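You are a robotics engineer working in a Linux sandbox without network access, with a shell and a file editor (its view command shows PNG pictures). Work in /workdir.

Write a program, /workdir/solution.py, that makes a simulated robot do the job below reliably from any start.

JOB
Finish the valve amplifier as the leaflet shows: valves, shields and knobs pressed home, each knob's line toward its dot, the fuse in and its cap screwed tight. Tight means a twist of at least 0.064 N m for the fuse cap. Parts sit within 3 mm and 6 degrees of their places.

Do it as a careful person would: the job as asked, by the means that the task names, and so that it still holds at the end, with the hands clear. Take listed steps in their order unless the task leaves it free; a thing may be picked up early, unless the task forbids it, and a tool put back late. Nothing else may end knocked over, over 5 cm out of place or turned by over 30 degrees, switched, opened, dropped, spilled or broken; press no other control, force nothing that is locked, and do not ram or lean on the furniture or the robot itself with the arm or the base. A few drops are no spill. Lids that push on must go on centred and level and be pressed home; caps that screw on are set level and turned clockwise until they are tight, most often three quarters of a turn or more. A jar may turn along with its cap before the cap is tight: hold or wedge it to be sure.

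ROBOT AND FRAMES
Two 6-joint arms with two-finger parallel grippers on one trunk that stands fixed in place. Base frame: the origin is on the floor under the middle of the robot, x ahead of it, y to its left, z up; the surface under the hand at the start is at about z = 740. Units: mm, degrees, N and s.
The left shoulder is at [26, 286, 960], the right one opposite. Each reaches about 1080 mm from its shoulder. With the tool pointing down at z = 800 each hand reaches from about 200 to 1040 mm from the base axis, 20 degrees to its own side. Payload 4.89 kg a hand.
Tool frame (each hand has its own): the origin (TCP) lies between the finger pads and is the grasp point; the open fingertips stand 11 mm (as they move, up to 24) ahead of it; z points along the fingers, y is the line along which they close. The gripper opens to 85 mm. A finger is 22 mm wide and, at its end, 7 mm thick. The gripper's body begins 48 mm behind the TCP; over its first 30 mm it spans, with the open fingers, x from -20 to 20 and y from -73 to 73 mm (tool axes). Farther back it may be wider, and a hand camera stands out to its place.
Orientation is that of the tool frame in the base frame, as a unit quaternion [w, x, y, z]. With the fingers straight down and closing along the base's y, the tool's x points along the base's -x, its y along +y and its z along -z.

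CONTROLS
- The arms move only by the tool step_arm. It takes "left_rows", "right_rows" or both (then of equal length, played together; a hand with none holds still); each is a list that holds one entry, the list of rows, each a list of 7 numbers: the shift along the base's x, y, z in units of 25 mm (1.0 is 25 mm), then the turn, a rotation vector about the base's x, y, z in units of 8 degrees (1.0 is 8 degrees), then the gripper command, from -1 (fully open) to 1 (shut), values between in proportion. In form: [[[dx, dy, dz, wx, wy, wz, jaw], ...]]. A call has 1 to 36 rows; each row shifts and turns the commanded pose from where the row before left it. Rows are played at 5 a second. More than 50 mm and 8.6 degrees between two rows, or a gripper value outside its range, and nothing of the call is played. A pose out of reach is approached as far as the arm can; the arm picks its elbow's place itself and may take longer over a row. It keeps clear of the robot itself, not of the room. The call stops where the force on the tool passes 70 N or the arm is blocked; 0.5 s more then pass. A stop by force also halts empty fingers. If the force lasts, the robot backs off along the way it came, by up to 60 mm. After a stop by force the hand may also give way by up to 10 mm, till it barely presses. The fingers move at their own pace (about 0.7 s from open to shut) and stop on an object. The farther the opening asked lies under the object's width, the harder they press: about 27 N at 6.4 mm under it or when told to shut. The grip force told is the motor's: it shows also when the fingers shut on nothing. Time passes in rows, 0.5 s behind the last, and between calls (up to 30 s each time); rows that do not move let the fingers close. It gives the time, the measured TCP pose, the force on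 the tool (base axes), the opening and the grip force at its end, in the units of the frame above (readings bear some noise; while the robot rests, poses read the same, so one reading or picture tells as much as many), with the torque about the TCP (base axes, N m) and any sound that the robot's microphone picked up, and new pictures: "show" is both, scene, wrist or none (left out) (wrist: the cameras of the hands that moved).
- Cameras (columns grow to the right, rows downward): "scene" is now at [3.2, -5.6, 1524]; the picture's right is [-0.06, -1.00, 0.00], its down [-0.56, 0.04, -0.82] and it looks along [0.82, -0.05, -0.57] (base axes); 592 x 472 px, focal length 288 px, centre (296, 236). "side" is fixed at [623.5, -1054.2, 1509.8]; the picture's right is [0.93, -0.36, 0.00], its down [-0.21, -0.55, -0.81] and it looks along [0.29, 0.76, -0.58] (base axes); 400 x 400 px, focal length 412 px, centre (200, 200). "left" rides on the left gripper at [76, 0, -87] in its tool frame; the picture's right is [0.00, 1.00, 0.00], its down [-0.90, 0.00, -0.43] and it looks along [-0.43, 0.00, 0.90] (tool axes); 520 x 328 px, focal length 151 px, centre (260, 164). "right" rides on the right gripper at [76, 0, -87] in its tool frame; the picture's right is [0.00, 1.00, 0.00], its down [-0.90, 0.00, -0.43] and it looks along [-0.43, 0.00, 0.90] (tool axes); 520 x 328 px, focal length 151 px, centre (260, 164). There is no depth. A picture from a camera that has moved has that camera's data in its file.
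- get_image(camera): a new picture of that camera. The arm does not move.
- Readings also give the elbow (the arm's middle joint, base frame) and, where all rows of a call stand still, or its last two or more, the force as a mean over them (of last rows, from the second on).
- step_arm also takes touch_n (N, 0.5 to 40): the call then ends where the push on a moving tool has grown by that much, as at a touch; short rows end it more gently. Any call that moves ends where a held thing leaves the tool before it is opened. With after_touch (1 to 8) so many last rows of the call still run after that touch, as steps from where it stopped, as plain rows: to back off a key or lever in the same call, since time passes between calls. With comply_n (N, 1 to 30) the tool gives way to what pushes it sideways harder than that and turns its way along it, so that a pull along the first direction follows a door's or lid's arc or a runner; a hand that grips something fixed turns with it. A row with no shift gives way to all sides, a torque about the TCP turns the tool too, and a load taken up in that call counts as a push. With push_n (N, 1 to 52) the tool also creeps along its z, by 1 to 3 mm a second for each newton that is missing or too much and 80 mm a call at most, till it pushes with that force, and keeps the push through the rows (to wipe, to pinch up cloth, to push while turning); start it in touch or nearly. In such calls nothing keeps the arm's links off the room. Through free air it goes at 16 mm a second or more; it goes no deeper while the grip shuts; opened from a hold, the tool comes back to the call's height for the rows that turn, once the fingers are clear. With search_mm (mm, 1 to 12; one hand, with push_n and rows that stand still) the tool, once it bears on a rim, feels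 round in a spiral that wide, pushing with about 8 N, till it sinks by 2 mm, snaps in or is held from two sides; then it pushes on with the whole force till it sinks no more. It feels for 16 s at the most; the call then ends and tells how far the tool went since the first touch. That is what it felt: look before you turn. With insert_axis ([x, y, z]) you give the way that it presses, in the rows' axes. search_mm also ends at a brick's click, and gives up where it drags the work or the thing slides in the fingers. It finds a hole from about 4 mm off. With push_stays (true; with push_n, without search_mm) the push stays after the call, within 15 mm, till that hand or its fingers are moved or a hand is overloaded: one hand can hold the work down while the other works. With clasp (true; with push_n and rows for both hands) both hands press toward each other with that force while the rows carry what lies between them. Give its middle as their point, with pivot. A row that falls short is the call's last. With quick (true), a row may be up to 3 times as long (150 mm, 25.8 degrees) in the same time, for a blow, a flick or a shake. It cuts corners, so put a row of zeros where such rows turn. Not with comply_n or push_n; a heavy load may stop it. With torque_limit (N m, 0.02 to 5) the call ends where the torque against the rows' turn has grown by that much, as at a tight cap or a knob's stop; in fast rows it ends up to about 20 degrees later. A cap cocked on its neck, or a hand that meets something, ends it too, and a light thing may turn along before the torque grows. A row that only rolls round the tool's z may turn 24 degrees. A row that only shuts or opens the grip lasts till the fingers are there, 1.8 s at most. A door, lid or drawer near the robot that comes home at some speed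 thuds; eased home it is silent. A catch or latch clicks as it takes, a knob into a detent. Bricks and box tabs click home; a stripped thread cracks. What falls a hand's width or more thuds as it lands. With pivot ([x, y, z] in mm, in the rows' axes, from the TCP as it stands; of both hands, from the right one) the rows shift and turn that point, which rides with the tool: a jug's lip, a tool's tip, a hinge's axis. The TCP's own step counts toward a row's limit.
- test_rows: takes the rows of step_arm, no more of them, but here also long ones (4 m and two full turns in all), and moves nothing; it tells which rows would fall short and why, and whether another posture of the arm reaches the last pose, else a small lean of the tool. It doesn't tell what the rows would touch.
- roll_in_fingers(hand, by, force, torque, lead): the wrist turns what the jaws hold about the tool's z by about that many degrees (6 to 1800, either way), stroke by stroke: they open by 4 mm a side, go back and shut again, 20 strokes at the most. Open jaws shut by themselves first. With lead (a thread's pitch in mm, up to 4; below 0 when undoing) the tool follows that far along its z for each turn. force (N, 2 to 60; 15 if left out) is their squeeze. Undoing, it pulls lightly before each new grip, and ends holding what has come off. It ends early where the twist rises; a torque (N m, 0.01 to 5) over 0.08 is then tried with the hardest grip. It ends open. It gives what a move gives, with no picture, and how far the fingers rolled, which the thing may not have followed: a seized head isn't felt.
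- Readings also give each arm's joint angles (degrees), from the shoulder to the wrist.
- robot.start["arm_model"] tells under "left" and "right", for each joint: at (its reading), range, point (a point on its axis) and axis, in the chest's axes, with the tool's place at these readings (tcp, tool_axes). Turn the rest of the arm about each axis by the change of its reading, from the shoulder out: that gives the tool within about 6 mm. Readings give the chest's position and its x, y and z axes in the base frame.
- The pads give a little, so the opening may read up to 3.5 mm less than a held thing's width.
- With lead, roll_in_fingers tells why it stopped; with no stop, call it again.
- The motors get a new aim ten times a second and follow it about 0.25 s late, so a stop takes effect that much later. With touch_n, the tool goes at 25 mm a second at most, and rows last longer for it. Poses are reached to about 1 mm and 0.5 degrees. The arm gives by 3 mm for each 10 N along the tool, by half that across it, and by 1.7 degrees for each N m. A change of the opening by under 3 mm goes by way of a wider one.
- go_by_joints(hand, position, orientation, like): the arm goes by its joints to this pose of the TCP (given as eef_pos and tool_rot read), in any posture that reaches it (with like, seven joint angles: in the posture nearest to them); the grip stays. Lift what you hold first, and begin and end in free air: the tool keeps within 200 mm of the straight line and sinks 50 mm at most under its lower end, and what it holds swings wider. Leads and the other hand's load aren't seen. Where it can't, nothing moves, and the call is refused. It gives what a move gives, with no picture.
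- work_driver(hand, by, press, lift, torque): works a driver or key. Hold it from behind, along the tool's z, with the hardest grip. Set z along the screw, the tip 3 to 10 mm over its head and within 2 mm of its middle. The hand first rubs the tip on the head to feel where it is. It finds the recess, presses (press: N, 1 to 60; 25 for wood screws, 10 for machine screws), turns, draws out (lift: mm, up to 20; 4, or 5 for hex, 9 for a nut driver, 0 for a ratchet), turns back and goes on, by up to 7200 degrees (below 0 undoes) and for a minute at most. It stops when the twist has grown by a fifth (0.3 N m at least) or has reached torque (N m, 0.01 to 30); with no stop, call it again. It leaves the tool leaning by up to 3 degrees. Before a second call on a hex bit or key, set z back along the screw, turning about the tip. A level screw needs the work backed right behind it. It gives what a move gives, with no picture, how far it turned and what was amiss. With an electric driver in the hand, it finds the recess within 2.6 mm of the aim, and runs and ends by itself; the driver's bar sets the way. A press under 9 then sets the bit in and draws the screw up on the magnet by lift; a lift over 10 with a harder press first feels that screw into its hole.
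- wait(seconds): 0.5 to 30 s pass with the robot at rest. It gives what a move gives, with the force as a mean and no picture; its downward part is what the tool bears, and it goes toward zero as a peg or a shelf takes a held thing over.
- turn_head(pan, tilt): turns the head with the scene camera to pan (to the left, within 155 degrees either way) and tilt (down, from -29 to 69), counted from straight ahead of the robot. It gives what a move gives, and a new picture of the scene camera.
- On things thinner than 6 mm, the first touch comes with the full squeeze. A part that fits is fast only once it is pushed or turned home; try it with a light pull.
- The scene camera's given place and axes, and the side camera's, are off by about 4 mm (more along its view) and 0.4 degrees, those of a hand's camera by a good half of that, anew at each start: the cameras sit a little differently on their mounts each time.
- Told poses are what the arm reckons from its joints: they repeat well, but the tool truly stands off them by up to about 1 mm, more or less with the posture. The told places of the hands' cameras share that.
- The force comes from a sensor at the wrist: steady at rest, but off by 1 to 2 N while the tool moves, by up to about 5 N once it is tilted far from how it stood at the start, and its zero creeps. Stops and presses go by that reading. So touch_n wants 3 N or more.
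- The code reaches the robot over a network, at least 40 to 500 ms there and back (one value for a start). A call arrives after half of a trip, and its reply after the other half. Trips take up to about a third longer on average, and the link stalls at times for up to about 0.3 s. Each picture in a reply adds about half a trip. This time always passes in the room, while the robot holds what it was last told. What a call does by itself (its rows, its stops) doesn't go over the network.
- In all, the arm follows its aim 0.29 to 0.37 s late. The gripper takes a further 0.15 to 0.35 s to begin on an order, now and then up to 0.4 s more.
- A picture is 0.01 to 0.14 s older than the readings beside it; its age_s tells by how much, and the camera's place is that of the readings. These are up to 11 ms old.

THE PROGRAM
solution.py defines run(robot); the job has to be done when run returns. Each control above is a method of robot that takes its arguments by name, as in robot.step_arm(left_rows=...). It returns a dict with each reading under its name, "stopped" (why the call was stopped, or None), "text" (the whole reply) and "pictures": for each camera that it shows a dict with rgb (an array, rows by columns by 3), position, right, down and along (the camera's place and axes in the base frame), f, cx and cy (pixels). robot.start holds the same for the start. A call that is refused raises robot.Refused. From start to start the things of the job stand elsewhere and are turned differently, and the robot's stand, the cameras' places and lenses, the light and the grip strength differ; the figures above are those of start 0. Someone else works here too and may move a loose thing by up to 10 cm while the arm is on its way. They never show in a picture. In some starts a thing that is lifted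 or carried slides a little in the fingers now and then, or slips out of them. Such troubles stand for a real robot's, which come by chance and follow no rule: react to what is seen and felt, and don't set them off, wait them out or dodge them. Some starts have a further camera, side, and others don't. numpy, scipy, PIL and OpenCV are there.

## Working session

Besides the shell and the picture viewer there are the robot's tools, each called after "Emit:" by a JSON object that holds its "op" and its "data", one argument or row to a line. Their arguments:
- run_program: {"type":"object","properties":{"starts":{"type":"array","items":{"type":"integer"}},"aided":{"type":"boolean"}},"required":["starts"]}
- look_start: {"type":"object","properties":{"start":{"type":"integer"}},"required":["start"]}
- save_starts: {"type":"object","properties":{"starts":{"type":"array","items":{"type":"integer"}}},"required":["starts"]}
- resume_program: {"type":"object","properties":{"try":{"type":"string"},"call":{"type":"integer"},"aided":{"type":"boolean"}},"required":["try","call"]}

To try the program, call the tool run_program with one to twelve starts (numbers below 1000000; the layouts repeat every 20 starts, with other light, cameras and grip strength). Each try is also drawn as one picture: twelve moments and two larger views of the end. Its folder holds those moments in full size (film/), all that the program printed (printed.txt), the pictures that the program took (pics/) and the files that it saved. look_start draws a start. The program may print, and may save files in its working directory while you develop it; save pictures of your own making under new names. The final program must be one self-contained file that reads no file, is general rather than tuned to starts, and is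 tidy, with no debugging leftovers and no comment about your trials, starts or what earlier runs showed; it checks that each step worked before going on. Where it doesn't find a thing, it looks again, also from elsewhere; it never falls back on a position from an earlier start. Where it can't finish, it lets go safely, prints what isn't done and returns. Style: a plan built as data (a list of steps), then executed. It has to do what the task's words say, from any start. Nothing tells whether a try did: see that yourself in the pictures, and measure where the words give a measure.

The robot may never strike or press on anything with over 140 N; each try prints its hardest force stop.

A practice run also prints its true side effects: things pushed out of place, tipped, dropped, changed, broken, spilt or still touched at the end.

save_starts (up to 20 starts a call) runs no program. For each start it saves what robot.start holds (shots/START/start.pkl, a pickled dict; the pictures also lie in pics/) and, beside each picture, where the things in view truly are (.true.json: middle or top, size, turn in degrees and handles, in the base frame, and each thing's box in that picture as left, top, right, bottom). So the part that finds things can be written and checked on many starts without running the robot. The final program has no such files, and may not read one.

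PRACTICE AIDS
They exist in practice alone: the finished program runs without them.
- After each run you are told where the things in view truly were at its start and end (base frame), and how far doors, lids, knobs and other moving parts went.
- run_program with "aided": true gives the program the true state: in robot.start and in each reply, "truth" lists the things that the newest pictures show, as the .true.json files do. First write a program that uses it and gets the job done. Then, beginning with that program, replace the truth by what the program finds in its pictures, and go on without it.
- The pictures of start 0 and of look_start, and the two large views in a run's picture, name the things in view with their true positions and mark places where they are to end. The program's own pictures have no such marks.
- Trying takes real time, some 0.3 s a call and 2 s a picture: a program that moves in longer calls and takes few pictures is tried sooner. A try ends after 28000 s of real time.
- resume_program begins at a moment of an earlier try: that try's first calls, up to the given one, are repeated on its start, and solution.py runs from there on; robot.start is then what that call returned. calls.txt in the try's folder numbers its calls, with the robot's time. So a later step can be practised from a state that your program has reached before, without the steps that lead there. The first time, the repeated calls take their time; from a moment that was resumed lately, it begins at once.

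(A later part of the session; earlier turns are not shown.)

Emit:
{"op": "run_program", "data": {
  "starts": [41,43,44,46,69,51,52,53,56,57,58,59],
  "aided": true
}}

```text
start 41: the program ran to its end; ended at 419 s after 132 calls; force stops 0; side effects: none; picture: runs/013_start41/film.png
truly, at the start (base frame, mm): power valve middle [494.0, 398.0, 761.0], turned -87.0 degrees; power valve middle [514.0, 324.0, 790.0], turned -99.0 degrees; rectifier valve middle [577.0, 451.0, 789.0], turned 77.0 degrees; small valve middle [635.0, 375.0, 788.0], turned -90.0 degrees; small valve middle [700.0, 375.0, 788.0], turned -90.0 degrees; small valve middle [765.0, 375.0, 788.0], turned -90.0 degrees; valve shield middle [537.0, -55.0, 781.0], turned 177.0 degrees; valve shield middle [788.0, -160.0, 781.0], turned 19.0 degrees; valve shield middle [599.0, -131.0, 781.0], turned 53.0 degrees; fuse cap middle [584.0, -307.0, 761.0], turned 13.0 degrees; control knob middle [654.0, -270.0, 758.0], turned -74.0 degrees; control knob middle [540.0, -116.0, 758.0], turned 166.0 degrees; control knob middle [804.0, 100.0, 758.0], turned 88.0 degrees; control knob middle [791.0, -12.0, 758.0], turned 113.0 degrees; amplifier chassis middle [660.0, 80.0, 800.0], turned -90.0 degrees; amplifier project board middle [690.0, 80.0, 744.0], turned -90.0 degrees
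truly, at the end (base frame, mm): power valve middle [438.0, 119.0, 755.0], turned 90.0 degrees; power valve middle [718.0, 142.0, 844.0], turned -174.0 degrees; rectifier valve middle [577.0, 451.0, 789.0], turned 77.0 degrees; small valve middle [635.0, 375.0, 788.0], turned -90.0 degrees; small valve middle [700.0, 375.0, 788.0], turned -90.0 degrees; small valve middle [765.0, 375.0, 788.0], turned -90.0 degrees; valve shield middle [537.0, -55.0, 781.0], turned 177.0 degrees; valve shield middle [788.0, -160.0, 781.0], turned 19.0 degrees; valve shield middle [599.0, -131.0, 781.0], turned 53.0 degrees; fuse cap middle [584.0, -307.0, 761.0], turned 13.0 degrees; control knob middle [654.0, -270.0, 758.0], turned -74.0 degrees; control knob middle [540.0, -116.0, 758.0], turned 166.0 degrees; control knob middle [804.0, 100.0, 758.0], turned 88.0 degrees
Couldn't fit the right power valve: no power valve was found.
Couldn't fit the right power valve: no power valve was found.
Not done: fit the right power valve; fit the rectifier; fit the valve V1; fit the valve V2; fit the valve V3; fit the shield V1; fit the shield V2; fit the shield V3; fit the fuse; fit the fuse cap; screw the fuse cap tight; fit the gain knob; turn the gain knob to its dot; fit the bass knob; turn the bass knob to its dot; fit the treble knob; turn the treble knob to its dot; fit the level knob; turn the level knob to its dot; take the hands clear
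t 419 calls 132 pics 125 real 771

start 43: the program ran to its end; ended at 537 s after 169 calls; force stops 0; side effects: none; picture: runs/013_start43/film.png
truly, at the start (base frame, mm): power valve middle [975.0, 177.0, 755.0], turned -95.0 degrees; power valve middle [931.0, 211.0, 761.0], turned 110.0 degrees; rectifier valve middle [563.0, 97.0, 780.0], turned 55.0 degrees; small valve middle [685.0, 225.0, 788.0], turned -90.0 degrees; small valve middle [750.0, 225.0, 788.0], turned -90.0 degrees; small valve middle [815.0, 225.0, 788.0], turned -90.0 degrees; valve shield middle [613.0, -369.0, 781.0], turned 60.0 degrees; valve shield middle [722.0, -415.0, 781.0], turned 132.0 degrees; valve shield middle [866.0, -245.0, 781.0], turned -179.0 degrees; fuse cap middle [558.0, -107.0, 752.0], turned 19.0 degrees; control knob middle [840.0, -25.0, 758.0], turned -112.0 degrees; control knob middle [847.0, -160.0, 758.0], turned -167.0 degrees; control knob middle [547.0, -157.0, 752.0], turned -91.0 degrees; control knob middle [860.0, -346.0, 758.0], turned -62.0 degrees; amplifier chassis middle [710.0, -70.0, 800.0], turned -90.0 degrees; amplifier project board middle [740.0, -70.0, 744.0], turned -90.0 degrees
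truly, at the end (base frame, mm): power valve middle [422.0, 488.0, 756.0], turned 97.0 degrees; power valve middle [493.0, 208.0, 755.0], turned 91.0 degrees; rectifier valve middle [563.0, 97.0, 780.0], turned 55.0 degrees; small valve middle [685.0, 225.0, 788.0], turned -90.0 degrees; small valve middle [750.0, 225.0, 788.0], turned -90.0 degrees; small valve middle [815.0, 225.0, 788.0], turned -90.0 degrees; valve shield middle [613.0, -369.0, 781.0], turned 60.0 degrees; valve shield middle [722.0, -415.0, 781.0], turned 132.0 degrees; valve shield middle [866.0, -245.0, 781.0], turned -179.0 degrees; fuse cap middle [558.0, -107.0, 752.0], turned 19.0 degrees; control knob middle [491.0, 1.0, 749.0], turned -91.0 degrees; control knob middle [847.0, -160.0, 758.0], turned -167.0 degrees; control knob middle [547.0, -157.0, 752.0], turned -91.0 degrees; control knob middle [860.0, -346.0, 758.0], turned -62.0 degrees
Couldn't fit the left power valve: no power valve was found.
Couldn't fit the left power valve: no power valve was found.
Not done: fit the left power valve; fit the right power valve; fit the rectifier; fit the valve V1; fit the valve V2; fit the valve V3; fit the shield V1; fit the shield V2; fit the shield V3; fit the fuse; fit the fuse cap; screw the fuse cap tight; fit the gain knob; turn the gain knob to its dot; fit the bass knob; turn the bass knob to its dot; fit the treble knob; turn the treble knob to its dot; fit the level knob; turn the level knob to its dot; take the hands clear
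t 536 calls 169 pics 156 real 974

start 44: the program ran to its end; ended at 1231 s after 422 calls; force stops 0; side effects: none; picture: runs/013_start44/film.png
truly, at the start (base frame, mm): power valve middle [770.0, 209.0, 798.0], turned 101.0 degrees; power valve middle [891.0, 44.0, 799.0], turned -9.0 degrees; rectifier valve middle [568.0, 268.0, 755.0], turned 84.0 degrees; small valve middle [735.0, 325.0, 788.0], turned -90.0 degrees; small valve middle [800.0, 325.0, 788.0], turned -90.0 degrees; small valve middle [865.0, 325.0, 788.0], turned -90.0 degrees; valve shield middle [916.0, 119.0, 781.0], turned 148.0 degrees; valve shield middle [945.0, -211.0, 781.0], turned -21.0 degrees; valve shield middle [571.0, -222.0, 754.0], turned -89.0 degrees; fuse cap middle [790.0, -349.0, 761.0], turned 10.0 degrees; control knob middle [699.0, -333.0, 758.0], turned -84.0 degrees; control knob middle [916.0, -264.0, 758.0], turned 62.0 degrees; control knob middle [822.0, -234.0, 758.0], turned 87.0 degrees; control knob middle [658.0, -400.0, 755.0], turned -170.0 degrees; valve rack middle [785.0, 295.0, 757.0], turned -90.0 degrees; amplifier chassis middle [760.0, 30.0, 800.0], turned -90.0 degrees
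truly, at the end (base frame, mm): power valve middle [818.0, 30.0, 844.0], turned 122.0 degrees; power valve middle [818.0, 92.0, 844.0], turned -54.0 degrees; rectifier valve middle [818.0, -32.0, 834.0], turned -144.0 degrees; small valve middle [752.0, 85.0, 823.0], turned -120.0 degrees; valve shield middle [752.0, 145.0, 829.0], turned 177.0 degrees; valve shield middle [752.0, 85.0, 829.0], turned 27.0 degrees; valve shield middle [752.0, 25.0, 829.0], turned 0.0 degrees; fuse cap middle [752.0, -55.0, 817.0], turned 13.0 degrees; control knob middle [696.0, 150.0, 806.0], turned -89.0 degrees; control knob middle [696.0, 85.0, 806.0], turned -90.0 degrees; control knob middle [696.0, 20.0, 806.0], turned -91.0 degrees; control knob middle [696.0, -45.0, 806.0], turned -90.0 degrees
The amplifier is finished.
t 1231 calls 422 pics 238 real 2179

start 46: the program ran to its end; ended at 803 s after 306 calls; force stops 0; side effects: none; picture: runs/013_start46/film.png
truly, at the start (base frame, mm): power valve middle [645.0, -267.0, 799.0], turned 57.0 degrees; power valve middle [589.0, -218.0, 799.0], turned -73.0 degrees; rectifier valve middle [798.0, -236.0, 789.0], turned 168.0 degrees; small valve middle [765.0, -175.0, 788.0], turned 90.0 degrees; small valve middle [700.0, -175.0, 788.0], turned 90.0 degrees; small valve middle [635.0, -175.0, 788.0], turned 90.0 degrees; valve shield middle [717.0, 603.0, 772.0], turned 161.0 degrees; valve shield middle [822.0, 514.0, 781.0], turned -172.0 degrees; valve shield middle [592.0, 281.0, 781.0], turned 42.0 degrees; fuse cap middle [796.0, 351.0, 761.0], turned 140.0 degrees; control knob middle [576.0, 511.0, 758.0], turned -113.0 degrees; control knob middle [605.0, 150.0, 758.0], turned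 -102.0 degrees; control knob middle [668.0, 492.0, 758.0], turned -176.0 degrees; control knob middle [546.0, 425.0, 758.0], turned 167.0 degrees; amplifier leaflet middle [434.0, 137.0, 873.0], turned 90.0 degrees; valve rack middle [715.0, -145.0, 757.0], turned 90.0 degrees
truly, at the end (base frame, mm): power valve middle [682.0, 121.0, 844.0], turned 117.0 degrees; power valve middle [682.0, 59.0, 844.0], turned -2.0 degrees; rectifier valve middle [682.0, 182.0, 834.0], turned -117.0 degrees; valve shield middle [748.0, 65.0, 829.0], turned 86.0 degrees; valve shield middle [748.0, 5.0, 829.0], turned 173.0 degrees; valve shield middle [748.0, 125.0, 829.0], turned 89.0 degrees; fuse cap middle [748.0, 205.0, 817.0], turned 126.0 degrees; control knob middle [804.0, 65.0, 806.0], turned 89.0 degrees; control knob middle [804.0, 195.0, 806.0], turned 90.0 degrees; control knob middle [804.0, 0.0, 806.0], turned 89.0 degrees; control knob middle [804.0, 130.0, 806.0], turned 90.0 degrees
The amplifier is finished.
t 803 calls 306 pics 156 real 1737

start 69: the program ran to its end; ended at 679 s after 262 calls; force stops 0; side effects: none; picture: runs/013_start69/film.png
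truly, at the start (base frame, mm): power valve middle [608.0, 169.0, 790.0], turned -33.0 degrees; power valve middle [690.0, 418.0, 799.0], turned -169.0 degrees; rectifier valve middle [924.0, 280.0, 789.0], turned 30.0 degrees; small valve middle [735.0, 375.0, 788.0], turned -90.0 degrees; small valve middle [800.0, 375.0, 788.0], turned -90.0 degrees; small valve middle [865.0, 375.0, 788.0], turned -90.0 degrees; valve shield middle [843.0, -228.0, 781.0], turned -115.0 degrees; valve shield middle [755.0, -357.0, 754.0], turned 2.0 degrees; valve shield middle [862.0, -393.0, 772.0], turned 142.0 degrees; fuse cap middle [637.0, -211.0, 761.0], turned -2.0 degrees; control knob middle [773.0, -240.0, 758.0], turned -54.0 degrees; control knob middle [817.0, -127.0, 758.0], turned -141.0 degrees; control knob middle [899.0, 134.0, 758.0], turned 59.0 degrees; control knob middle [812.0, -291.0, 758.0], turned 51.0 degrees; valve rack middle [785.0, 345.0, 757.0], turned -90.0 degrees; amplifier chassis middle [760.0, 80.0, 800.0], turned -90.0 degrees
truly, at the end (base frame, mm): power valve middle [818.0, 142.0, 844.0], turned -92.0 degrees; power valve middle [819.0, 80.0, 844.0], turned 131.0 degrees; rectifier valve middle [818.0, 18.0, 834.0], turned -45.0 degrees; small valve middle [752.0, 75.0, 823.0], turned -136.0 degrees; valve shield middle [752.0, 195.0, 829.0], turned -99.0 degrees; valve shield middle [533.0, -21.0, 772.0], turned -30.0 degrees; valve shield middle [752.0, 135.0, 829.0], turned -157.0 degrees; fuse cap middle [637.0, -211.0, 761.0], turned -2.0 degrees; control knob middle [773.0, -240.0, 758.0], turned -54.0 degrees; control knob middle [817.0, -127.0, 758.0], turned -141.0 degrees; control knob middle [899.0, 134.0, 758.0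], turned 59.0 degrees; control knob middle [812.0, -291.0, 758.0], turned 51.0 degrees
Couldn't fit the shield V3: no valve shield was found.
Couldn't fit the shield V3: no valve shield was found.
Not done: fit the shield V3; fit the fuse; fit the fuse cap; screw the fuse cap tight; fit the gain knob; turn the gain knob to its dot; fit the bass knob; turn the bass knob to its dot; fit the treble knob; turn the treble knob to its dot; fit the level knob; turn the level knob to its dot; take the hands clear
t 679 calls 262 pics 185 real 1338

start 51: the program ran to its end; ended at 1226 s after 432 calls; force stops 0; side effects: none; picture: runs/013_start51/film.png
truly, at the start (base frame, mm): power valve middle [741.0, 55.0, 799.0], turned -178.0 degrees; power valve middle [797.0, 284.0, 799.0], turned 83.0 degrees; rectifier valve middle [681.0, 327.0, 789.0], turned 103.0 degrees; small valve middle [585.0, 275.0, 788.0], turned -90.0 degrees; small valve middle [650.0, 275.0, 788.0], turned -90.0 degrees; small valve middle [715.0, 275.0, 788.0], turned -90.0 degrees; valve shield middle [618.0, -374.0, 781.0], turned 169.0 degrees; valve shield middle [734.0, -460.0, 754.0], turned -178.0 degrees; valve shield middle [492.0, -301.0, 781.0], turned -116.0 degrees; fuse cap middle [755.0, -119.0, 761.0], turned -158.0 degrees; control knob middle [552.0, -319.0, 758.0], turned 158.0 degrees; control knob middle [499.0, -232.0, 758.0], turned 9.0 degrees; control knob middle [383.0, -123.0, 749.0], turned 102.0 degrees; control knob middle [835.0, -286.0, 752.0], turned 52.0 degrees; valve rack middle [635.0, 245.0, 757.0], turned -90.0 degrees; amplifier chassis middle [610.0, -20.0, 800.0], turned -90.0 degrees
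truly, at the end (base frame, mm): power valve middle [668.0, 42.0, 844.0], turned 122.0 degrees; power valve middle [668.0, -20.0, 844.0], turned 23.0 degrees; rectifier valve middle [668.0, -82.0, 834.0], turned -2.0 degrees; valve shield middle [602.0, 95.0, 829.0], turned -174.0 degrees; valve shield middle [602.0, -25.0, 829.0], turned -60.0 degrees; valve shield middle [602.0, 35.0, 829.0], turned -71.0 degrees; fuse cap middle [602.0, -105.0, 817.0], turned 173.0 degrees; control knob middle [546.0, -30.0, 806.0], turned -91.0 degrees; control knob middle [546.0, 100.0, 806.0], turned -89.0 degrees; control knob middle [546.0, 35.0, 806.0], turned -92.0 degrees; control knob middle [396.0, -48.0, 752.0], turned -63.0 degrees
Couldn't fit the treble knob: the left arm didn't get through (it fell short).
Couldn't fit the level knob: no control knob was found.
Couldn't fit the level knob: no control knob was found.
Not done: fit the level knob; turn the level knob to its dot; take the hands clear
t 1226 calls 432 pics 245 real 2249

start 52: the program ran to its end; ended at 953 s after 327 calls; force stops 0; side effects: none; picture: runs/013_start52/film.png
truly, at the start (base frame, mm): power valve middle [730.0, 331.0, 799.0], turned -117.0 degrees; power valve middle [647.0, 333.0, 799.0], turned -86.0 degrees; rectifier valve middle [803.0, 343.0, 789.0], turned 75.0 degrees; small valve middle [735.0, 275.0, 788.0], turned -90.0 degrees; small valve middle [800.0, 275.0, 788.0], turned -90.0 degrees; small valve middle [865.0, 275.0, 788.0], turned -90.0 degrees; valve shield middle [950.0, -271.0, 781.0], turned 57.0 degrees; valve shield middle [730.0, -412.0, 781.0], turned 103.0 degrees; valve shield middle [705.0, -362.0, 781.0], turned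 34.0 degrees; fuse cap middle [634.0, -180.0, 761.0], turned 73.0 degrees; control knob middle [562.0, -101.0, 749.0], turned -53.0 degrees; control knob middle [807.0, -507.0, 749.0], turned -69.0 degrees; control knob middle [733.0, -498.0, 749.0], turned 125.0 degrees; control knob middle [892.0, -28.0, 758.0], turned -85.0 degrees; valve rack middle [785.0, 245.0, 757.0], turned -90.0 degrees; amplifier chassis middle [760.0, -20.0, 800.0], turned -90.0 degrees
truly, at the end (base frame, mm): power valve middle [818.0, -20.0, 844.0], turned -132.0 degrees; power valve middle [818.0, 42.0, 844.0], turned -161.0 degrees; rectifier valve middle [818.0, -83.0, 834.0], turned 0.0 degrees; small valve middle [751.0, -25.0, 823.0], turned -120.0 degrees; small valve middle [752.0, 95.0, 823.0], turned -90.0 degrees; valve shield middle [752.0, -25.0, 829.0], turned 102.0 degrees; valve shield middle [752.0, 35.0, 829.0], turned 151.0 degrees; valve shield middle [752.0, 95.0, 829.0], turned 79.0 degrees; fuse cap middle [752.0, -105.0, 817.0], turned 61.0 degrees; control knob middle [696.0, 35.0, 806.0], turned -89.0 degrees; control knob middle [696.0, -30.0, 806.0], turned -90.0 degrees; control knob middle [696.0, -95.0, 806.0], turned -92.0 degrees; control knob middle [696.0, 100.0, 806.0], turned -90.0 degrees
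The amplifier is finished.
t 953 calls 327 pics 161 real 1899

start 53: the program ran to its end; ended at 669 s after 249 calls; force stops 0; side effects: none; picture: runs/013_start53/film.png
truly, at the start (base frame, mm): power valve middle [843.0, 7.0, 799.0], turned -79.0 degrees; power valve middle [676.0, 419.0, 799.0], turned -171.0 degrees; rectifier valve middle [857.0, 120.0, 789.0], turned -103.0 degrees; small valve middle [685.0, 325.0, 788.0], turned -90.0 degrees; small valve middle [750.0, 325.0, 788.0], turned -90.0 degrees; small valve middle [815.0, 325.0, 788.0], turned -90.0 degrees; valve shield middle [882.0, -201.0, 781.0], turned -117.0 degrees; valve shield middle [941.0, -295.0, 755.0], turned -90.0 degrees; valve shield middle [895.0, -264.0, 781.0], turned -36.0 degrees; fuse cap middle [817.0, -362.0, 761.0], turned -170.0 degrees; control knob middle [629.0, -330.0, 758.0], turned 176.0 degrees; control knob middle [518.0, -297.0, 749.0], turned 28.0 degrees; control knob middle [537.0, -95.0, 749.0], turned -74.0 degrees; control knob middle [635.0, -259.0, 758.0], turned 146.0 degrees; amplifier chassis middle [710.0, 30.0, 800.0], turned -90.0 degrees; valve rack middle [735.0, 295.0, 757.0], turned -90.0 degrees
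truly, at the end (base frame, mm): power valve middle [768.0, 30.0, 844.0], turned -124.0 degrees; power valve middle [768.0, 92.0, 844.0], turned 99.0 degrees; rectifier valve middle [768.0, -32.0, 834.0], turned -153.0 degrees; small valve middle [702.0, 25.0, 823.0], turned -131.0 degrees; valve shield middle [702.0, 145.0, 829.0], turned -57.0 degrees; valve shield middle [490.0, 39.0, 755.0], turned -90.0 degrees; valve shield middle [702.0, 85.0, 829.0], turned 59.0 degrees; fuse cap middle [817.0, -362.0, 761.0], turned -170.0 degrees; control knob middle [629.0, -330.0, 758.0], turned 176.0 degrees; control knob middle [518.0, -297.0, 749.0], turned 28.0 degrees; control knob middle [521.0, -14.0, 749.0], turned -73.0 degrees; control knob middle [635.0, -259.0, 758.0], turned 146.0 degrees
Couldn't fit the shield V3: no valve shield was found.
Couldn't fit the shield V3: no valve shield was found.
Not done: fit the shield V3; fit the fuse; fit the fuse cap; screw the fuse cap tight; fit the gain knob; turn the gain knob to its dot; fit the bass knob; turn the bass knob to its dot; fit the treble knob; turn the treble knob to its dot; fit the level knob; turn the level knob to its dot; take the hands clear
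t 669 calls 249 pics 179 real 1277

start 56: the program ran to its end; ended at 1377 s after 456 calls; force stops 0; side effects: none; picture: runs/013_start56/film.png
truly, at the start (base frame, mm): power valve middle [505.0, 89.0, 755.0], turned 93.0 degrees; power valve middle [561.0, 199.0, 790.0], turned -92.0 degrees; rectifier valve middle [611.0, 331.0, 789.0], turned 116.0 degrees; small valve middle [685.0, 275.0, 788.0], turned -90.0 degrees; small valve middle [750.0, 275.0, 788.0], turned -90.0 degrees; small valve middle [815.0, 275.0, 788.0], turned -90.0 degrees; valve shield middle [608.0, -293.0, 781.0], turned 158.0 degrees; valve shield middle [759.0, -223.0, 781.0], turned 33.0 degrees; valve shield middle [690.0, -223.0, 781.0], turned 28.0 degrees; fuse cap middle [757.0, -377.0, 761.0], turned -90.0 degrees; control knob middle [547.0, -149.0, 752.0], turned -120.0 degrees; control knob middle [902.0, -379.0, 758.0], turned 132.0 degrees; control knob middle [840.0, -207.0, 758.0], turned -67.0 degrees; control knob middle [712.0, -446.0, 752.0], turned 176.0 degrees; valve rack middle [735.0, 245.0, 757.0], turned -90.0 degrees; amplifier chassis middle [710.0, -20.0, 800.0], turned -90.0 degrees
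truly, at the end (base frame, mm): power valve middle [768.0, -20.0, 844.0], turned 79.0 degrees; power valve middle [768.0, 42.0, 844.0], turned -152.0 degrees; rectifier valve middle [768.0, -82.0, 834.0], turned 42.0 degrees; small valve middle [702.0, 35.0, 823.0], turned -120.0 degrees; small valve middle [702.0, -25.0, 823.0], turned -119.0 degrees; valve shield middle [702.0, 95.0, 829.0], turned 159.0 degrees; valve shield middle [702.0, -25.0, 829.0], turned -3.0 degrees; valve shield middle [702.0, 35.0, 829.0], turned -2.0 degrees; fuse cap middle [702.0, -105.0, 817.0], turned -72.0 degrees; control knob middle [646.0, -30.0, 806.0], turned -91.0 degrees; control knob middle [646.0, 35.0, 806.0], turned -91.0 degrees; control knob middle [646.0, 100.0, 806.0], turned -91.0 degrees; control knob middle [494.0, -42.0, 752.0], turned -166.0 degrees
Couldn't fit the level knob: the level knob doesn't go in.
Couldn't fit the level knob: no control knob was found.
Not done: fit the level knob; turn the level knob to its dot; take the hands clear
t 1377 calls 456 pics 259 real 2360

start 57: the program ran to its end; ended at 842 s after 269 calls; force stops 0; side effects: none; picture: runs/013_start57/film.png
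truly, at the start (base frame, mm): power valve middle [852.0, 172.0, 799.0], turned -79.0 degrees; power valve middle [848.0, 40.0, 799.0], turned 75.0 degrees; rectifier valve middle [882.0, 407.0, 789.0], turned 142.0 degrees; small valve middle [685.0, 375.0, 788.0], turned -90.0 degrees; small valve middle [750.0, 375.0, 788.0], turned -90.0 degrees; small valve middle [815.0, 375.0, 788.0], turned -90.0 degrees; valve shield middle [862.0, -133.0, 781.0], turned 167.0 degrees; valve shield middle [677.0, -357.0, 755.0], turned -159.0 degrees; valve shield middle [654.0, -278.0, 781.0], turned -36.0 degrees; fuse cap middle [749.0, -390.0, 752.0], turned 14.0 degrees; control knob middle [624.0, -195.0, 758.0], turned -108.0 degrees; control knob middle [844.0, -216.0, 758.0], turned 140.0 degrees; control knob middle [862.0, -360.0, 749.0], turned -71.0 degrees; control knob middle [582.0, 62.0, 758.0], turned 72.0 degrees; amplifier chassis middle [710.0, 80.0, 800.0], turned -90.0 degrees; valve rack middle [735.0, 345.0, 757.0], turned -90.0 degrees
truly, at the end (base frame, mm): amplifier fuse middle [486.0, 149.0, 756.0], turned -93.0 degrees; power valve middle [768.0, 141.0, 844.0], turned -132.0 degrees; power valve middle [768.0, 80.0, 844.0], turned 31.0 degrees; rectifier valve middle [769.0, 18.0, 834.0], turned 51.0 degrees; valve shield middle [702.0, 135.0, 829.0], turned -163.0 degrees; valve shield middle [702.0, 75.0, 829.0], turned 2.0 degrees; valve shield middle [702.0, 195.0, 829.0], turned -43.0 degrees; fuse cap middle [749.0, -390.0, 752.0], turned 14.0 degrees; control knob middle [624.0, -195.0, 758.0], turned -108.0 degrees; control knob middle [844.0, -216.0, 758.0], turned 140.0 degrees; control knob middle [862.0, -360.0, 749.0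], turned -71.0 degrees; control knob middle [582.0, 62.0, 758.0], turned 72.0 degrees
Couldn't fit the fuse: the left arm didn't get through (it fell short).
Couldn't fit the fuse: no fuse was found.
Not done: fit the fuse; fit the fuse cap; screw the fuse cap tight; fit the gain knob; turn the gain knob to its dot; fit the bass knob; turn the bass knob to its dot; fit the treble knob; turn the treble knob to its dot; fit the level knob; turn the level knob to its dot; take the hands clear
t 842 calls 269 pics 172 real 1636

start 58: the program ran to its end; ended at 519 s after 186 calls; force stops 0; side effects: none; picture: runs/013_start58/film.png
truly, at the start (base frame, mm): power valve middle [748.0, 116.0, 764.0], turned -4.0 degrees; power valve middle [820.0, 341.0, 761.0], turned 140.0 degrees; rectifier valve middle [881.0, 223.0, 755.0], turned 89.0 degrees; small valve middle [585.0, 275.0, 788.0], turned -90.0 degrees; small valve middle [650.0, 275.0, 788.0], turned -90.0 degrees; small valve middle [715.0, 275.0, 788.0], turned -90.0 degrees; valve shield middle [476.0, -230.0, 781.0], turned 35.0 degrees; valve shield middle [654.0, -227.0, 781.0], turned -178.0 degrees; valve shield middle [748.0, -344.0, 781.0], turned 45.0 degrees; fuse cap middle [559.0, -326.0, 761.0], turned -148.0 degrees; control knob middle [541.0, -405.0, 758.0], turned -127.0 degrees; control knob middle [545.0, -249.0, 758.0], turned -130.0 degrees; control knob middle [788.0, -428.0, 755.0], turned -17.0 degrees; control knob middle [624.0, -461.0, 749.0], turned -57.0 degrees; valve rack middle [635.0, 245.0, 757.0], turned -90.0 degrees; amplifier chassis middle [610.0, -20.0, 800.0], turned -90.0 degrees
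truly, at the end (base frame, mm): power valve middle [391.0, 47.0, 755.0], turned 85.0 degrees; power valve middle [668.0, 42.0, 844.0], turned 58.0 degrees; rectifier valve middle [881.0, 223.0, 755.0], turned 89.0 degrees; small valve middle [585.0, 275.0, 788.0], turned -90.0 degrees; small valve middle [650.0, 275.0, 788.0], turned -90.0 degrees; small valve middle [715.0, 275.0, 788.0], turned -90.0 degrees; valve shield middle [476.0, -230.0, 781.0], turned 35.0 degrees; valve shield middle [654.0, -227.0, 781.0], turned -178.0 degrees; valve shield middle [748.0, -344.0, 781.0], turned 45.0 degrees; fuse cap middle [559.0, -326.0, 761.0], turned -148.0 degrees; control knob middle [541.0, -405.0, 758.0], turned -127.0 degrees; control knob middle [545.0, -249.0, 758.0], turned -130.0 degrees; control knob middle [788.0, -428.0, 755.0], turned -17.0 degrees; control knob middle [624.0, -461.0, 749.0], turned -57.0 degrees
Couldn't fit the right power valve: no power valve was found.
Couldn't fit the right power valve: no power valve was found.
Not done: fit the right power valve; fit the rectifier; fit the valve V1; fit the valve V2; fit the valve V3; fit the shield V1; fit the shield V2; fit the shield V3; fit the fuse; fit the fuse cap; screw the fuse cap tight; fit the gain knob; turn the gain knob to its dot; fit the bass knob; turn the bass knob to its dot; fit the treble knob; turn the treble knob to its dot; fit the level knob; turn the level knob to its dot; take the hands clear
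t 519 calls 186 pics 170 real 1042

start 59: the program ran to its end; ended at 853 s after 298 calls; force stops 0; side effects: none; picture: runs/013_start59/film.png
truly, at the start (base frame, mm): power valve middle [840.0, 217.0, 799.0], turned -177.0 degrees; power valve middle [639.0, 450.0, 764.0], turned 3.0 degrees; rectifier valve middle [877.0, 281.0, 789.0], turned -105.0 degrees; small valve middle [685.0, 374.0, 788.0], turned -90.0 degrees; small valve middle [750.0, 374.0, 788.0], turned -89.0 degrees; small valve middle [815.0, 375.0, 788.0], turned -89.0 degrees; valve shield middle [616.0, -255.0, 781.0], turned -53.0 degrees; valve shield middle [954.0, -230.0, 754.0], turned 92.0 degrees; valve shield middle [778.0, -259.0, 781.0], turned -66.0 degrees; fuse cap middle [652.0, -146.0, 761.0], turned -107.0 degrees; control knob middle [524.0, 143.0, 749.0], turned -134.0 degrees; control knob middle [852.0, -122.0, 758.0], turned -97.0 degrees; control knob middle [934.0, -165.0, 752.0], turned -102.0 degrees; control knob middle [840.0, -356.0, 749.0], turned 87.0 degrees; valve rack middle [735.0, 344.0, 757.0], turned -89.0 degrees; amplifier chassis middle [710.0, 80.0, 800.0], turned -90.0 degrees
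truly, at the end (base frame, mm): power valve middle [768.0, 142.0, 844.0], turned 108.0 degrees; power valve middle [768.0, 80.0, 844.0], turned -164.0 degrees; rectifier valve middle [768.0, 18.0, 834.0], turned 180.0 degrees; small valve middle [702.0, 75.0, 823.0], turned -119.0 degrees; valve shield middle [702.0, 135.0, 829.0], turned -7.0 degrees; valve shield middle [485.0, -65.0, 772.0], turned 109.0 degrees; valve shield middle [702.0, 195.0, 829.0], turned -67.0 degrees; fuse cap middle [652.0, -146.0, 761.0], turned -107.0 degrees; control knob middle [524.0, 143.0, 749.0], turned -134.0 degrees; control knob middle [852.0, -122.0, 758.0], turned -97.0 degrees; control knob middle [934.0, -165.0, 752.0], turned -102.0 degrees; control knob middle [840.0, -356.0, 749.0], turned 87.0 degrees
Couldn't fit the shield V3: no valve shield was found.
Couldn't fit the shield V3: no valve shield was found.
Not done: fit the shield V3; fit the fuse; fit the fuse cap; screw the fuse cap tight; fit the gain knob; turn the gain knob to its dot; fit the bass knob; turn the bass knob to its dot; fit the treble knob; turn the treble knob to its dot; fit the level knob; turn the level knob to its dot; take the hands clear
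t 852 calls 298 pics 210 real 1522
```

```bash
cd /workdir; head -12 v/top.txt | tail -6; tail -2 nets/v2.log; cat > tools/notes.sh <<'E'
#!/bin/sh
# notes.sh RUN FROM TO : condensed notes
awk -v a=$2 -v b=$3 '$1>=a && $1<=b' runs/$1/notes.txt | grep -v -e "refit_chassis -> share [01].[089]" -e "let_go ->" -e "pick_up -> True" -e "confirm evid" | sed -e 's/np.float64//g' -e 's/  */ /g' -e 's/stopped in row \([0-9]*\) ([a-z]* hand): the force on the tool changed by as much.*/TOUCH row \1/' | cut -c1-${4:-150}
E
chmod +x tools/notes.sh; tools/notes.sh 013_start41 38 132; echo; tools/notes.sh 013_start69 190 262 | head -32
```

```text
  PID USER      PR  NI    VIRT    RES    SHR S  %CPU  %MEM     TIME+ COMMAND
 3906 agent     20   0  527196 263200  46268 R  62.5   6.5   6:03.59 python3.13
 3919 agent     20   0  528636 240496  22708 R  57.7   5.9   6:03.41 python3.13
 4055 agent     20   0  527636 136488  57464 R  57.7   3.3   0:00.53 python3.13
 4047 agent     20   0  451848 130432  55140 R  19.2   3.2   0:00.44 python3.13
 3852 root      20   0       0      0      0 I   4.8   0.0   0:00.05 kworker/1+
23750 rel 0.237 2035s
24000 rel 0.249 2052s
40 144 close_on -> True 29.6
45 159 step_arm ['the left tool went since the first touch: [0.1, -1.4, -8.9]', 'heard: snap', 'stopped in row 5 (left hand): it sank and bears again,
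45 159 press -> True foot [-62.5 56.9 -1.7]
49 167 confirm 0.5 1.2 err [ 0.7 0.4 -1.4] tilt 0/0
54 185 inspect -> power valve True trust 0.2 err [ 0.8 0.1 -0.5] tilt 101/98
54 185 pick_up left power valve [494.8 398.1 760.5] tilt 101.4 pitch 75.0 cost 15.8 [390.7 119.8 754.7]
55 192 close_on err [ 0.9 0.3 -0.6] tilt 101/98 open 44
59 202 close_on -> True 29.2
62 215 step_arm ["TOUCH row 12
66 228 inspect -> power valve False trust 0.2 err [ 2.7 0.8 -1. ] tilt 91/91
66 228 free_hands
96 307 survey -> 14 [] [867. 80.4 742.5]
96 307 free_hands
130 402 survey -> 14 [] [866.8 80.1 742.5]

191 503 close_on -> True 28.1
194 513 step_arm ["TOUCH row 14
199 526 inspect -> valve shield False trust 0.3 err [ 7.2 -8.5 -0.3] tilt 0/180
199 526 free_hands
226 589 survey -> 14 [] [973. 94. 742.8]
226 589 free_hands
260 665 survey -> 14 [] [972.8 94.8 742.8]
```

```bash
cd /workdir; for r in 41 43 44 46 69 51 52 53 56 57 58 59; do echo "== $r"; grep -e ORACLE -e RAISED -e False -e "/180" -e "leant" -e thud -e "left the" -e slid -e press_top runs/013_start$r/notes.txt | sed -e 's/array//g' -e 's/  */ /g' | cut -c1-135 | awk '!($3=="ORACLE" && s[$4 $5 $6]++>0)' | head -12; done
```

```text
== 41
27 81 ORACLE power valve [494. 398. 761.] []
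66 228 inspect -> power valve False trust 0.2 err [ 2.7 0.8 -1. ] tilt 91/91
== 43
27 76 ORACLE power valve [975. 177. 755.] [('power valve', ([8.6, 2.2]))]
32 94 ORACLE control knob [ 547. -157. 752.] [('control knob', ([1.4, 4.9]))]
59 212 ORACLE power valve [931. 211. 761.] [('power valve', ([9.9, 3.9]))]
74 257 inspect -> power valve False trust 0.6 err [-1.5 -0.4 -1.2] tilt 91/91
91 317 inspect -> power valve False trust 0.2 err [-1.5 2.6 -0.2] tilt 91/91
123 408 inspect -> power valve False trust 0.3 err [-2.4 0.2 -1.5] tilt 91/91
== 44
27 72 ORACLE power valve [770. 209. 798.] []
27 72 ORACLE rectifier valve [568. 268. 755.] [('rectifier valve', ([4.3, 6.7]))]
41 119 ORACLE control knob [ 658. -400. 755.] [('control knob', ([4.6, 2.5]))]
84 253 pick_up -> False 44.3
90 269 inspect -> power valve False trust 0.2 err [ -1.1 -33.4 44. ] tilt 0/24
245 688 ORACLE valve shield [ 571. -222. 754.] [('valve shield', ([7.7, 3.8]))]
284 790 press -> False foot [ 84.6 -10.2 -0.5]
301 838 press -> False foot [85.5 -9.4 15.3]
338 1011 pick_up -> False 37.5
== 46
191 462 press -> False foot [83.8 -9.1 -2.1]
207 497 press -> False foot [84.4 -8. 15.1]
257 692 step_arm ['the left upper arm leant on something, up to 12 N']
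258 696 step_arm ['the left upper arm leant on something, up to 12 N']
== 69
199 526 inspect -> valve shield False trust 0.3 err [ 7.2 -8.5 -0.3] tilt 0/180
== 51
27 68 ORACLE control knob [ 835. -286. 752.] [('control knob', ([19.4, 9.6]))]
171 434 ORACLE valve shield [ 734. -460. 754.] [('valve shield', ([13.8, 3. ]))]
213 542 press -> False foot [86.3 -8.5 -0.6]
230 590 press -> False foot [85.7 -7.8 15.7]
251 728 pick_up -> False 37.7
316 916 close_on -> False 38.5
316 916 pick_up -> False 38.5
329 964 press -> False foot [ 15. -54.4 -1.1]
333 987 press -> False foot [ 14.4 -54.3 -1. ]
337 1010 press -> False foot [ 10. -64. 17.]
338 1011 insert RAISED Trouble("the left arm didn't get through (it fell short)")
360 1058 inspect -> control knob False trust 0.3 err [-3. -2. 0.3] tilt 30/99
== 52
201 548 press -> False foot [83.8 -9.7 0.2]
218 596 press -> False foot [85. -7.2 14.2]
308 904 close_on -> False 37.7
308 904 pick_up -> False 37.7
== 53
32 91 ORACLE valve shield [ 941. -295. 755.] []
186 509 inspect -> valve shield False trust 0.2 err [-1.8 -1.5 -2.4] tilt 90/90
== 56
27 78 ORACLE control knob [ 547. -149. 752.] [('control knob', ([18.7, 10.3]))]
66 208 ORACLE power valve [505. 89. 755.] [('power valve', ([ 1.7, 32. ]))]
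224 632 press -> False foot [84.8 -5.5 -0.6]
241 681 press -> False foot [85.3 -7.7 15.1]
311 955 pick_up -> False 38.4
313 962 inspect -> control knob False trust 0.8 err [35.3 75. -0.6] tilt 0/0 yaw -1.5
337 1033 pick_up -> False 37.9
343 1054 pick_up -> False 37.9
362 1109 pick_up -> False 37.6
365 1116 pick_up -> False 37.6
374 1136 close_on -> False 37.9
374 1136 pick_up -> False 37.9
== 57
29 95 ORACLE valve shield [ 677. -357. 755.] [('valve shield', ([8.6, 5.5]))]
208 672 press -> False foot [85. -8. 26.]
209 674 insert RAISED Trouble("the left arm didn't get through (it fell short)")
232 739 inspect -> fuse False trust 0.2 err [-1.8 1.7 -0.9] tilt 12/0
== 58
27 68 ORACLE power valve [748. 116. 764.] []
27 68 ORACLE power valve [820. 341. 761.] [('power valve', ([7.2, 9.8]))]
27 68 ORACLE rectifier valve [881. 223. 755.] [('rectifier valve', ([0.7, 6.1]))]
100 310 inspect -> power valve False trust 0.2 err [-0.8 1.8 -0.6] tilt 91/91
118 344 ORACLE control knob [ 788. -428. 755.] [('control knob', ([ 6.5, 18.4]))]
== 59
27 77 ORACLE power valve [639. 450. 764.] []
27 77 ORACLE control knob [ 934. -165. 752.] [('control knob', ([18.5, 10.3]))]
32 98 ORACLE valve shield [ 954. -230. 754.] [('valve shield', ([6.2, 2.3]))]
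224 649 inspect -> valve shield False trust 0.4 err [ 4.8 4.4 -1.9] tilt 0/180
```

```bash
cd /workdir; tools/notes.sh 013_start57 196 214 260; echo; tools/notes.sh 013_start51 243 252 170;  tools/notes.sh 013_start51 296 345 170
```

```text
198 630 inspect -> fuse True trust 0.8 err [-0.5 -0.5 -0.2] tilt 0/0
198 630 pick_up left fuse [637.5 344.5 768.8] tilt 0.0 pitch 0.0 cost 3.6 fuse
199 633 close_on err [-0.9 -0.1 -0.2] tilt 0/0 open 18
203 642 close_on -> True 6.5
208 672 step_arm ['the left tool went since the first touch: [2.2, -0.5, -3.5]']
208 672 press -> False foot [85. -8. 26.]
209 674 insert RAISED Trouble("the left arm didn't get through (it fell short)")
209 674 free_hands
212 684 step_arm ["TOUCH row 17

243 703 roll_in_fingers ['fingers rolled: 511.0', 'strokes: 6', 'stopped: the twist at the wrist rose to the torque asked for']
247 714 inspect -> control knob True trust 0.8 err [0.1 0.1 0. ] tilt 0/0 yaw 0.7
250 724 inspect -> control knob True trust 0.8 err [0.3 0.3 0. ] tilt 0/0 yaw 2.3
250 724 pick_up right control knob [ 552.3 -318.7 758. ] tilt 0.0 pitch 0.0 cost 4.9 gain knob
251 728 pick_up -> False 37.7
299 868 close_on -> True 25.5
302 880 step_arm ["TOUCH row 13
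309 902 inspect -> control knob True trust 0.3 err [-2.7 0.7 -3. ] tilt 0/99 yaw -17.2
309 902 pick_up right control knob [387.3 -95.3 749. ] tilt 0.0 pitch 0.0 cost 6.6 treble knob
310 906 close_on err [-2.4 1. -3. ] tilt 0/99 yaw -18.5 open 38
316 916 close_on -> False 38.5
316 916 pick_up -> False 38.5
319 926 inspect -> control knob True trust 0.3 err [-2.7 1.9 -3. ] tilt 0/99 yaw 52.6
319 926 pick_up left control knob [386.3 -94.1 749. ] tilt 0.0 pitch 0.0 cost 9.0 treble knob
320 931 close_on err [-3.4 2.7 -3. ] tilt 0/99 yaw 56.1 open 38
324 938 close_on -> True 19.2
329 964 step_arm ['the left tool went since the first touch: [8.1, -5.7, -11.9]', 'stopped in row 5 (left hand): it sank and bears again, or is held from two sides; the c
329 964 press -> False foot [ 15. -54.4 -1.1]
333 987 step_arm ['the left tool went since the first touch: [8.6, -3.7, -11.6]', 'stopped in row 5 (left hand): it sank and bears again, or is held from two sides; the c
333 987 press -> False foot [ 14.4 -54.3 -1. ]
337 1010 step_arm ['the left tool went since the first touch: [6.0, -2.6, -4.6]']
337 1010 press -> False foot [ 10. -64. 17.]
338 1011 insert RAISED Trouble("the left arm didn't get through (it fell short)")
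338 1011 free_hands
341 1018 step_arm ["TOUCH row 13
```

```bash
cd /workdir; tools/notes.sh 013_start56 330 415 150; tools/notes.sh 013_start52 304 312 170; tools/notes.sh 013_start46 252 262 170
```

```text
331 1008 point_at_dot -> err [-0.7 0.1 -1. ] tilt 0/0 yaw -0.1 -1.2
333 1014 ORACLE control knob [ 712. -446. 752.] [('control knob', array([16.7, 8.2]))]
336 1026 ORACLE control knob [ 712. -446. 752.] [('control knob', array([10. , 5.1]))]
336 1026 inspect -> control knob True trust 0.6 err [0. 0. 0.] tilt 98/98
336 1026 pick_up right control knob [ 712. -446. 752.] tilt 98.0 pitch 75.0 cost 11.7 [ 499.9 -160.1 752.3]
337 1033 pick_up -> False 37.9
339 1040 ORACLE control knob [ 712. -446. 752.] [('control knob', array([17.7, 11.2]))]
342 1048 ORACLE control knob [ 712. -446. 752.] [('control knob', array([18.8, 9.9]))]
342 1048 inspect -> control knob True trust 0.6 err [0. 0. 0.] tilt 98/98
342 1048 pick_up right control knob [ 712. -446. 752.] tilt 98.0 pitch 75.0 cost 13.7 [ 499.9 -160.1 752.3]
343 1054 pick_up -> False 37.9
345 1063 ORACLE control knob [ 712. -446. 752.] [('control knob', array([17.8, 11.1]))]
348 1071 ORACLE control knob [ 712. -446. 752.] [('control knob', array([18.5, 10.3]))]
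348 1071 inspect -> control knob True trust 0.6 err [0. 0. 0.] tilt 98/98
348 1071 pick_up right control knob [ 712. -446. 752.] tilt 98.0 pitch 75.0 cost 15.7 [ 499.9 -160.1 752.3]
349 1077 ORACLE control knob [ 712. -446. 752.] [('control knob', array([18.5, 10.3]))]
349 1077 close_on err [0. 0. 0.] tilt 98/98 open 38
354 1087 close_on -> True 20.8
357 1097 step_arm ["TOUCH row 13
361 1105 inspect -> control knob True trust 0.3 err [-2.9 1.6 -3.6] tilt 0/99 yaw 98.6
361 1105 pick_up right control knob [ 488.1 -158.4 748.4] tilt 0.0 pitch 0.0 cost 6.2 level knob
362 1109 pick_up -> False 37.6
364 1113 inspect -> control knob True trust 0.3 err [-2.6 2. -3.6] tilt 0/99 yaw 106.2
364 1113 pick_up right control knob [ 488.4 -158. 748.4] tilt 0.0 pitch 0.0 cost 8.3 level knob
365 1116 pick_up -> False 37.6
367 1121 inspect -> control knob True trust 0.3 err [-2.7 1.5 -3.6] tilt 0/99 yaw 99.1
367 1121 pick_up right control knob [ 488.3 -158.5 748.4] tilt 0.0 pitch 0.0 cost 10.3 level knob
368 1124 close_on err [-2.3 1.8 -3.6] tilt 0/99 yaw 118.4 open 38
374 1136 close_on -> False 37.9
374 1136 pick_up -> False 37.9
376 1141 inspect -> control knob True trust 0.2 err [-3.9 1.6 -3.6] tilt 0/99 yaw 102.5
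376 1141 pick_up right control knob [ 487.1 -157.4 748.4] tilt 0.0 pitch 0.0 cost 13.1 level knob
377 1146 close_on err [-2.2 1.2 -3.6] tilt 0/99 yaw 95.8 open 38
381 1154 close_on -> True 19.2
386 1177 step_arm ['the right tool went since the first touch: [10.8, 1.1, -12.1]', 'stopped in row 5 (right hand): it sank and bears again, or is hel
386 1177 press -> False foot [ 72.1 -53.4 -2.7]
390 1193 step_arm ['the right tool went since the first touch: [8.2, 5.5, -11.5]', 'stopped in row 5 (right hand): it sank and bears again, or is held
390 1193 press -> False foot [ 68.6 -54.3 -2.7]
394 1209 step_arm ['the right tool went since the first touch: [8.1, 7.2, -11.7]', 'stopped in row 5 (right hand): it sank and bears again, or is held
394 1209 press -> False foot [ 67.8 -55. -2.6]
395 1211 insert RAISED Trouble("the level knob doesn't go in")
395 1211 free_hands
400 1222 step_arm ["TOUCH row 15
304 894 inspect -> control knob True trust 0.7 err [-0.8 -1.1 -1.3] tilt 0/0 yaw 0.1
304 894 pick_up right control knob [ 732.2 -499.1 747.7] tilt 0.0 pitch 0.0 cost 5.0 level knob
305 898 close_on err [-0.8 -0.9 -1.3] tilt 0/0 yaw 3.7 open 38
307 902 step_arm ["TOUCH row 13
308 904 close_on -> False 37.7
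308 904 pick_up -> False 37.7
310 908 inspect -> control knob True trust 0.7 err [-0.8 -0.6 -1.3] tilt 0/0 yaw -0.1
310 908 pick_up right control knob [ 732.2 -498.6 747.7] tilt 0.0 pitch 0.0 cost 7.4 level knob
311 912 close_on err [-0.9 -0.9 -1.3] tilt 0/0 yaw 1.3 open 38
255 688 confirm 1.0 1.7 err [ 0.4 1.1 -0.9] tilt 0/0 yaw 0.8
257 692 step_arm ['the left upper arm leant on something, up to 12 N']
257 692 point_at_dot -> err [ 0.5 1.3 -0.9] tilt 0/0 yaw -1.0 -1.8
258 696 step_arm ['the left upper arm leant on something, up to 12 N']
259 698 inspect -> control knob True trust 0.8 err [0.1 1.1 0.5] tilt 0/0 yaw -0.5
259 698 pick_up left control knob [546.1 426.1 758.5] tilt 0.0 pitch 0.0 cost 5.6 treble knob
260 701 close_on err [0.3 1.4 0.5] tilt 0/0 yaw -1.1 open 38
```

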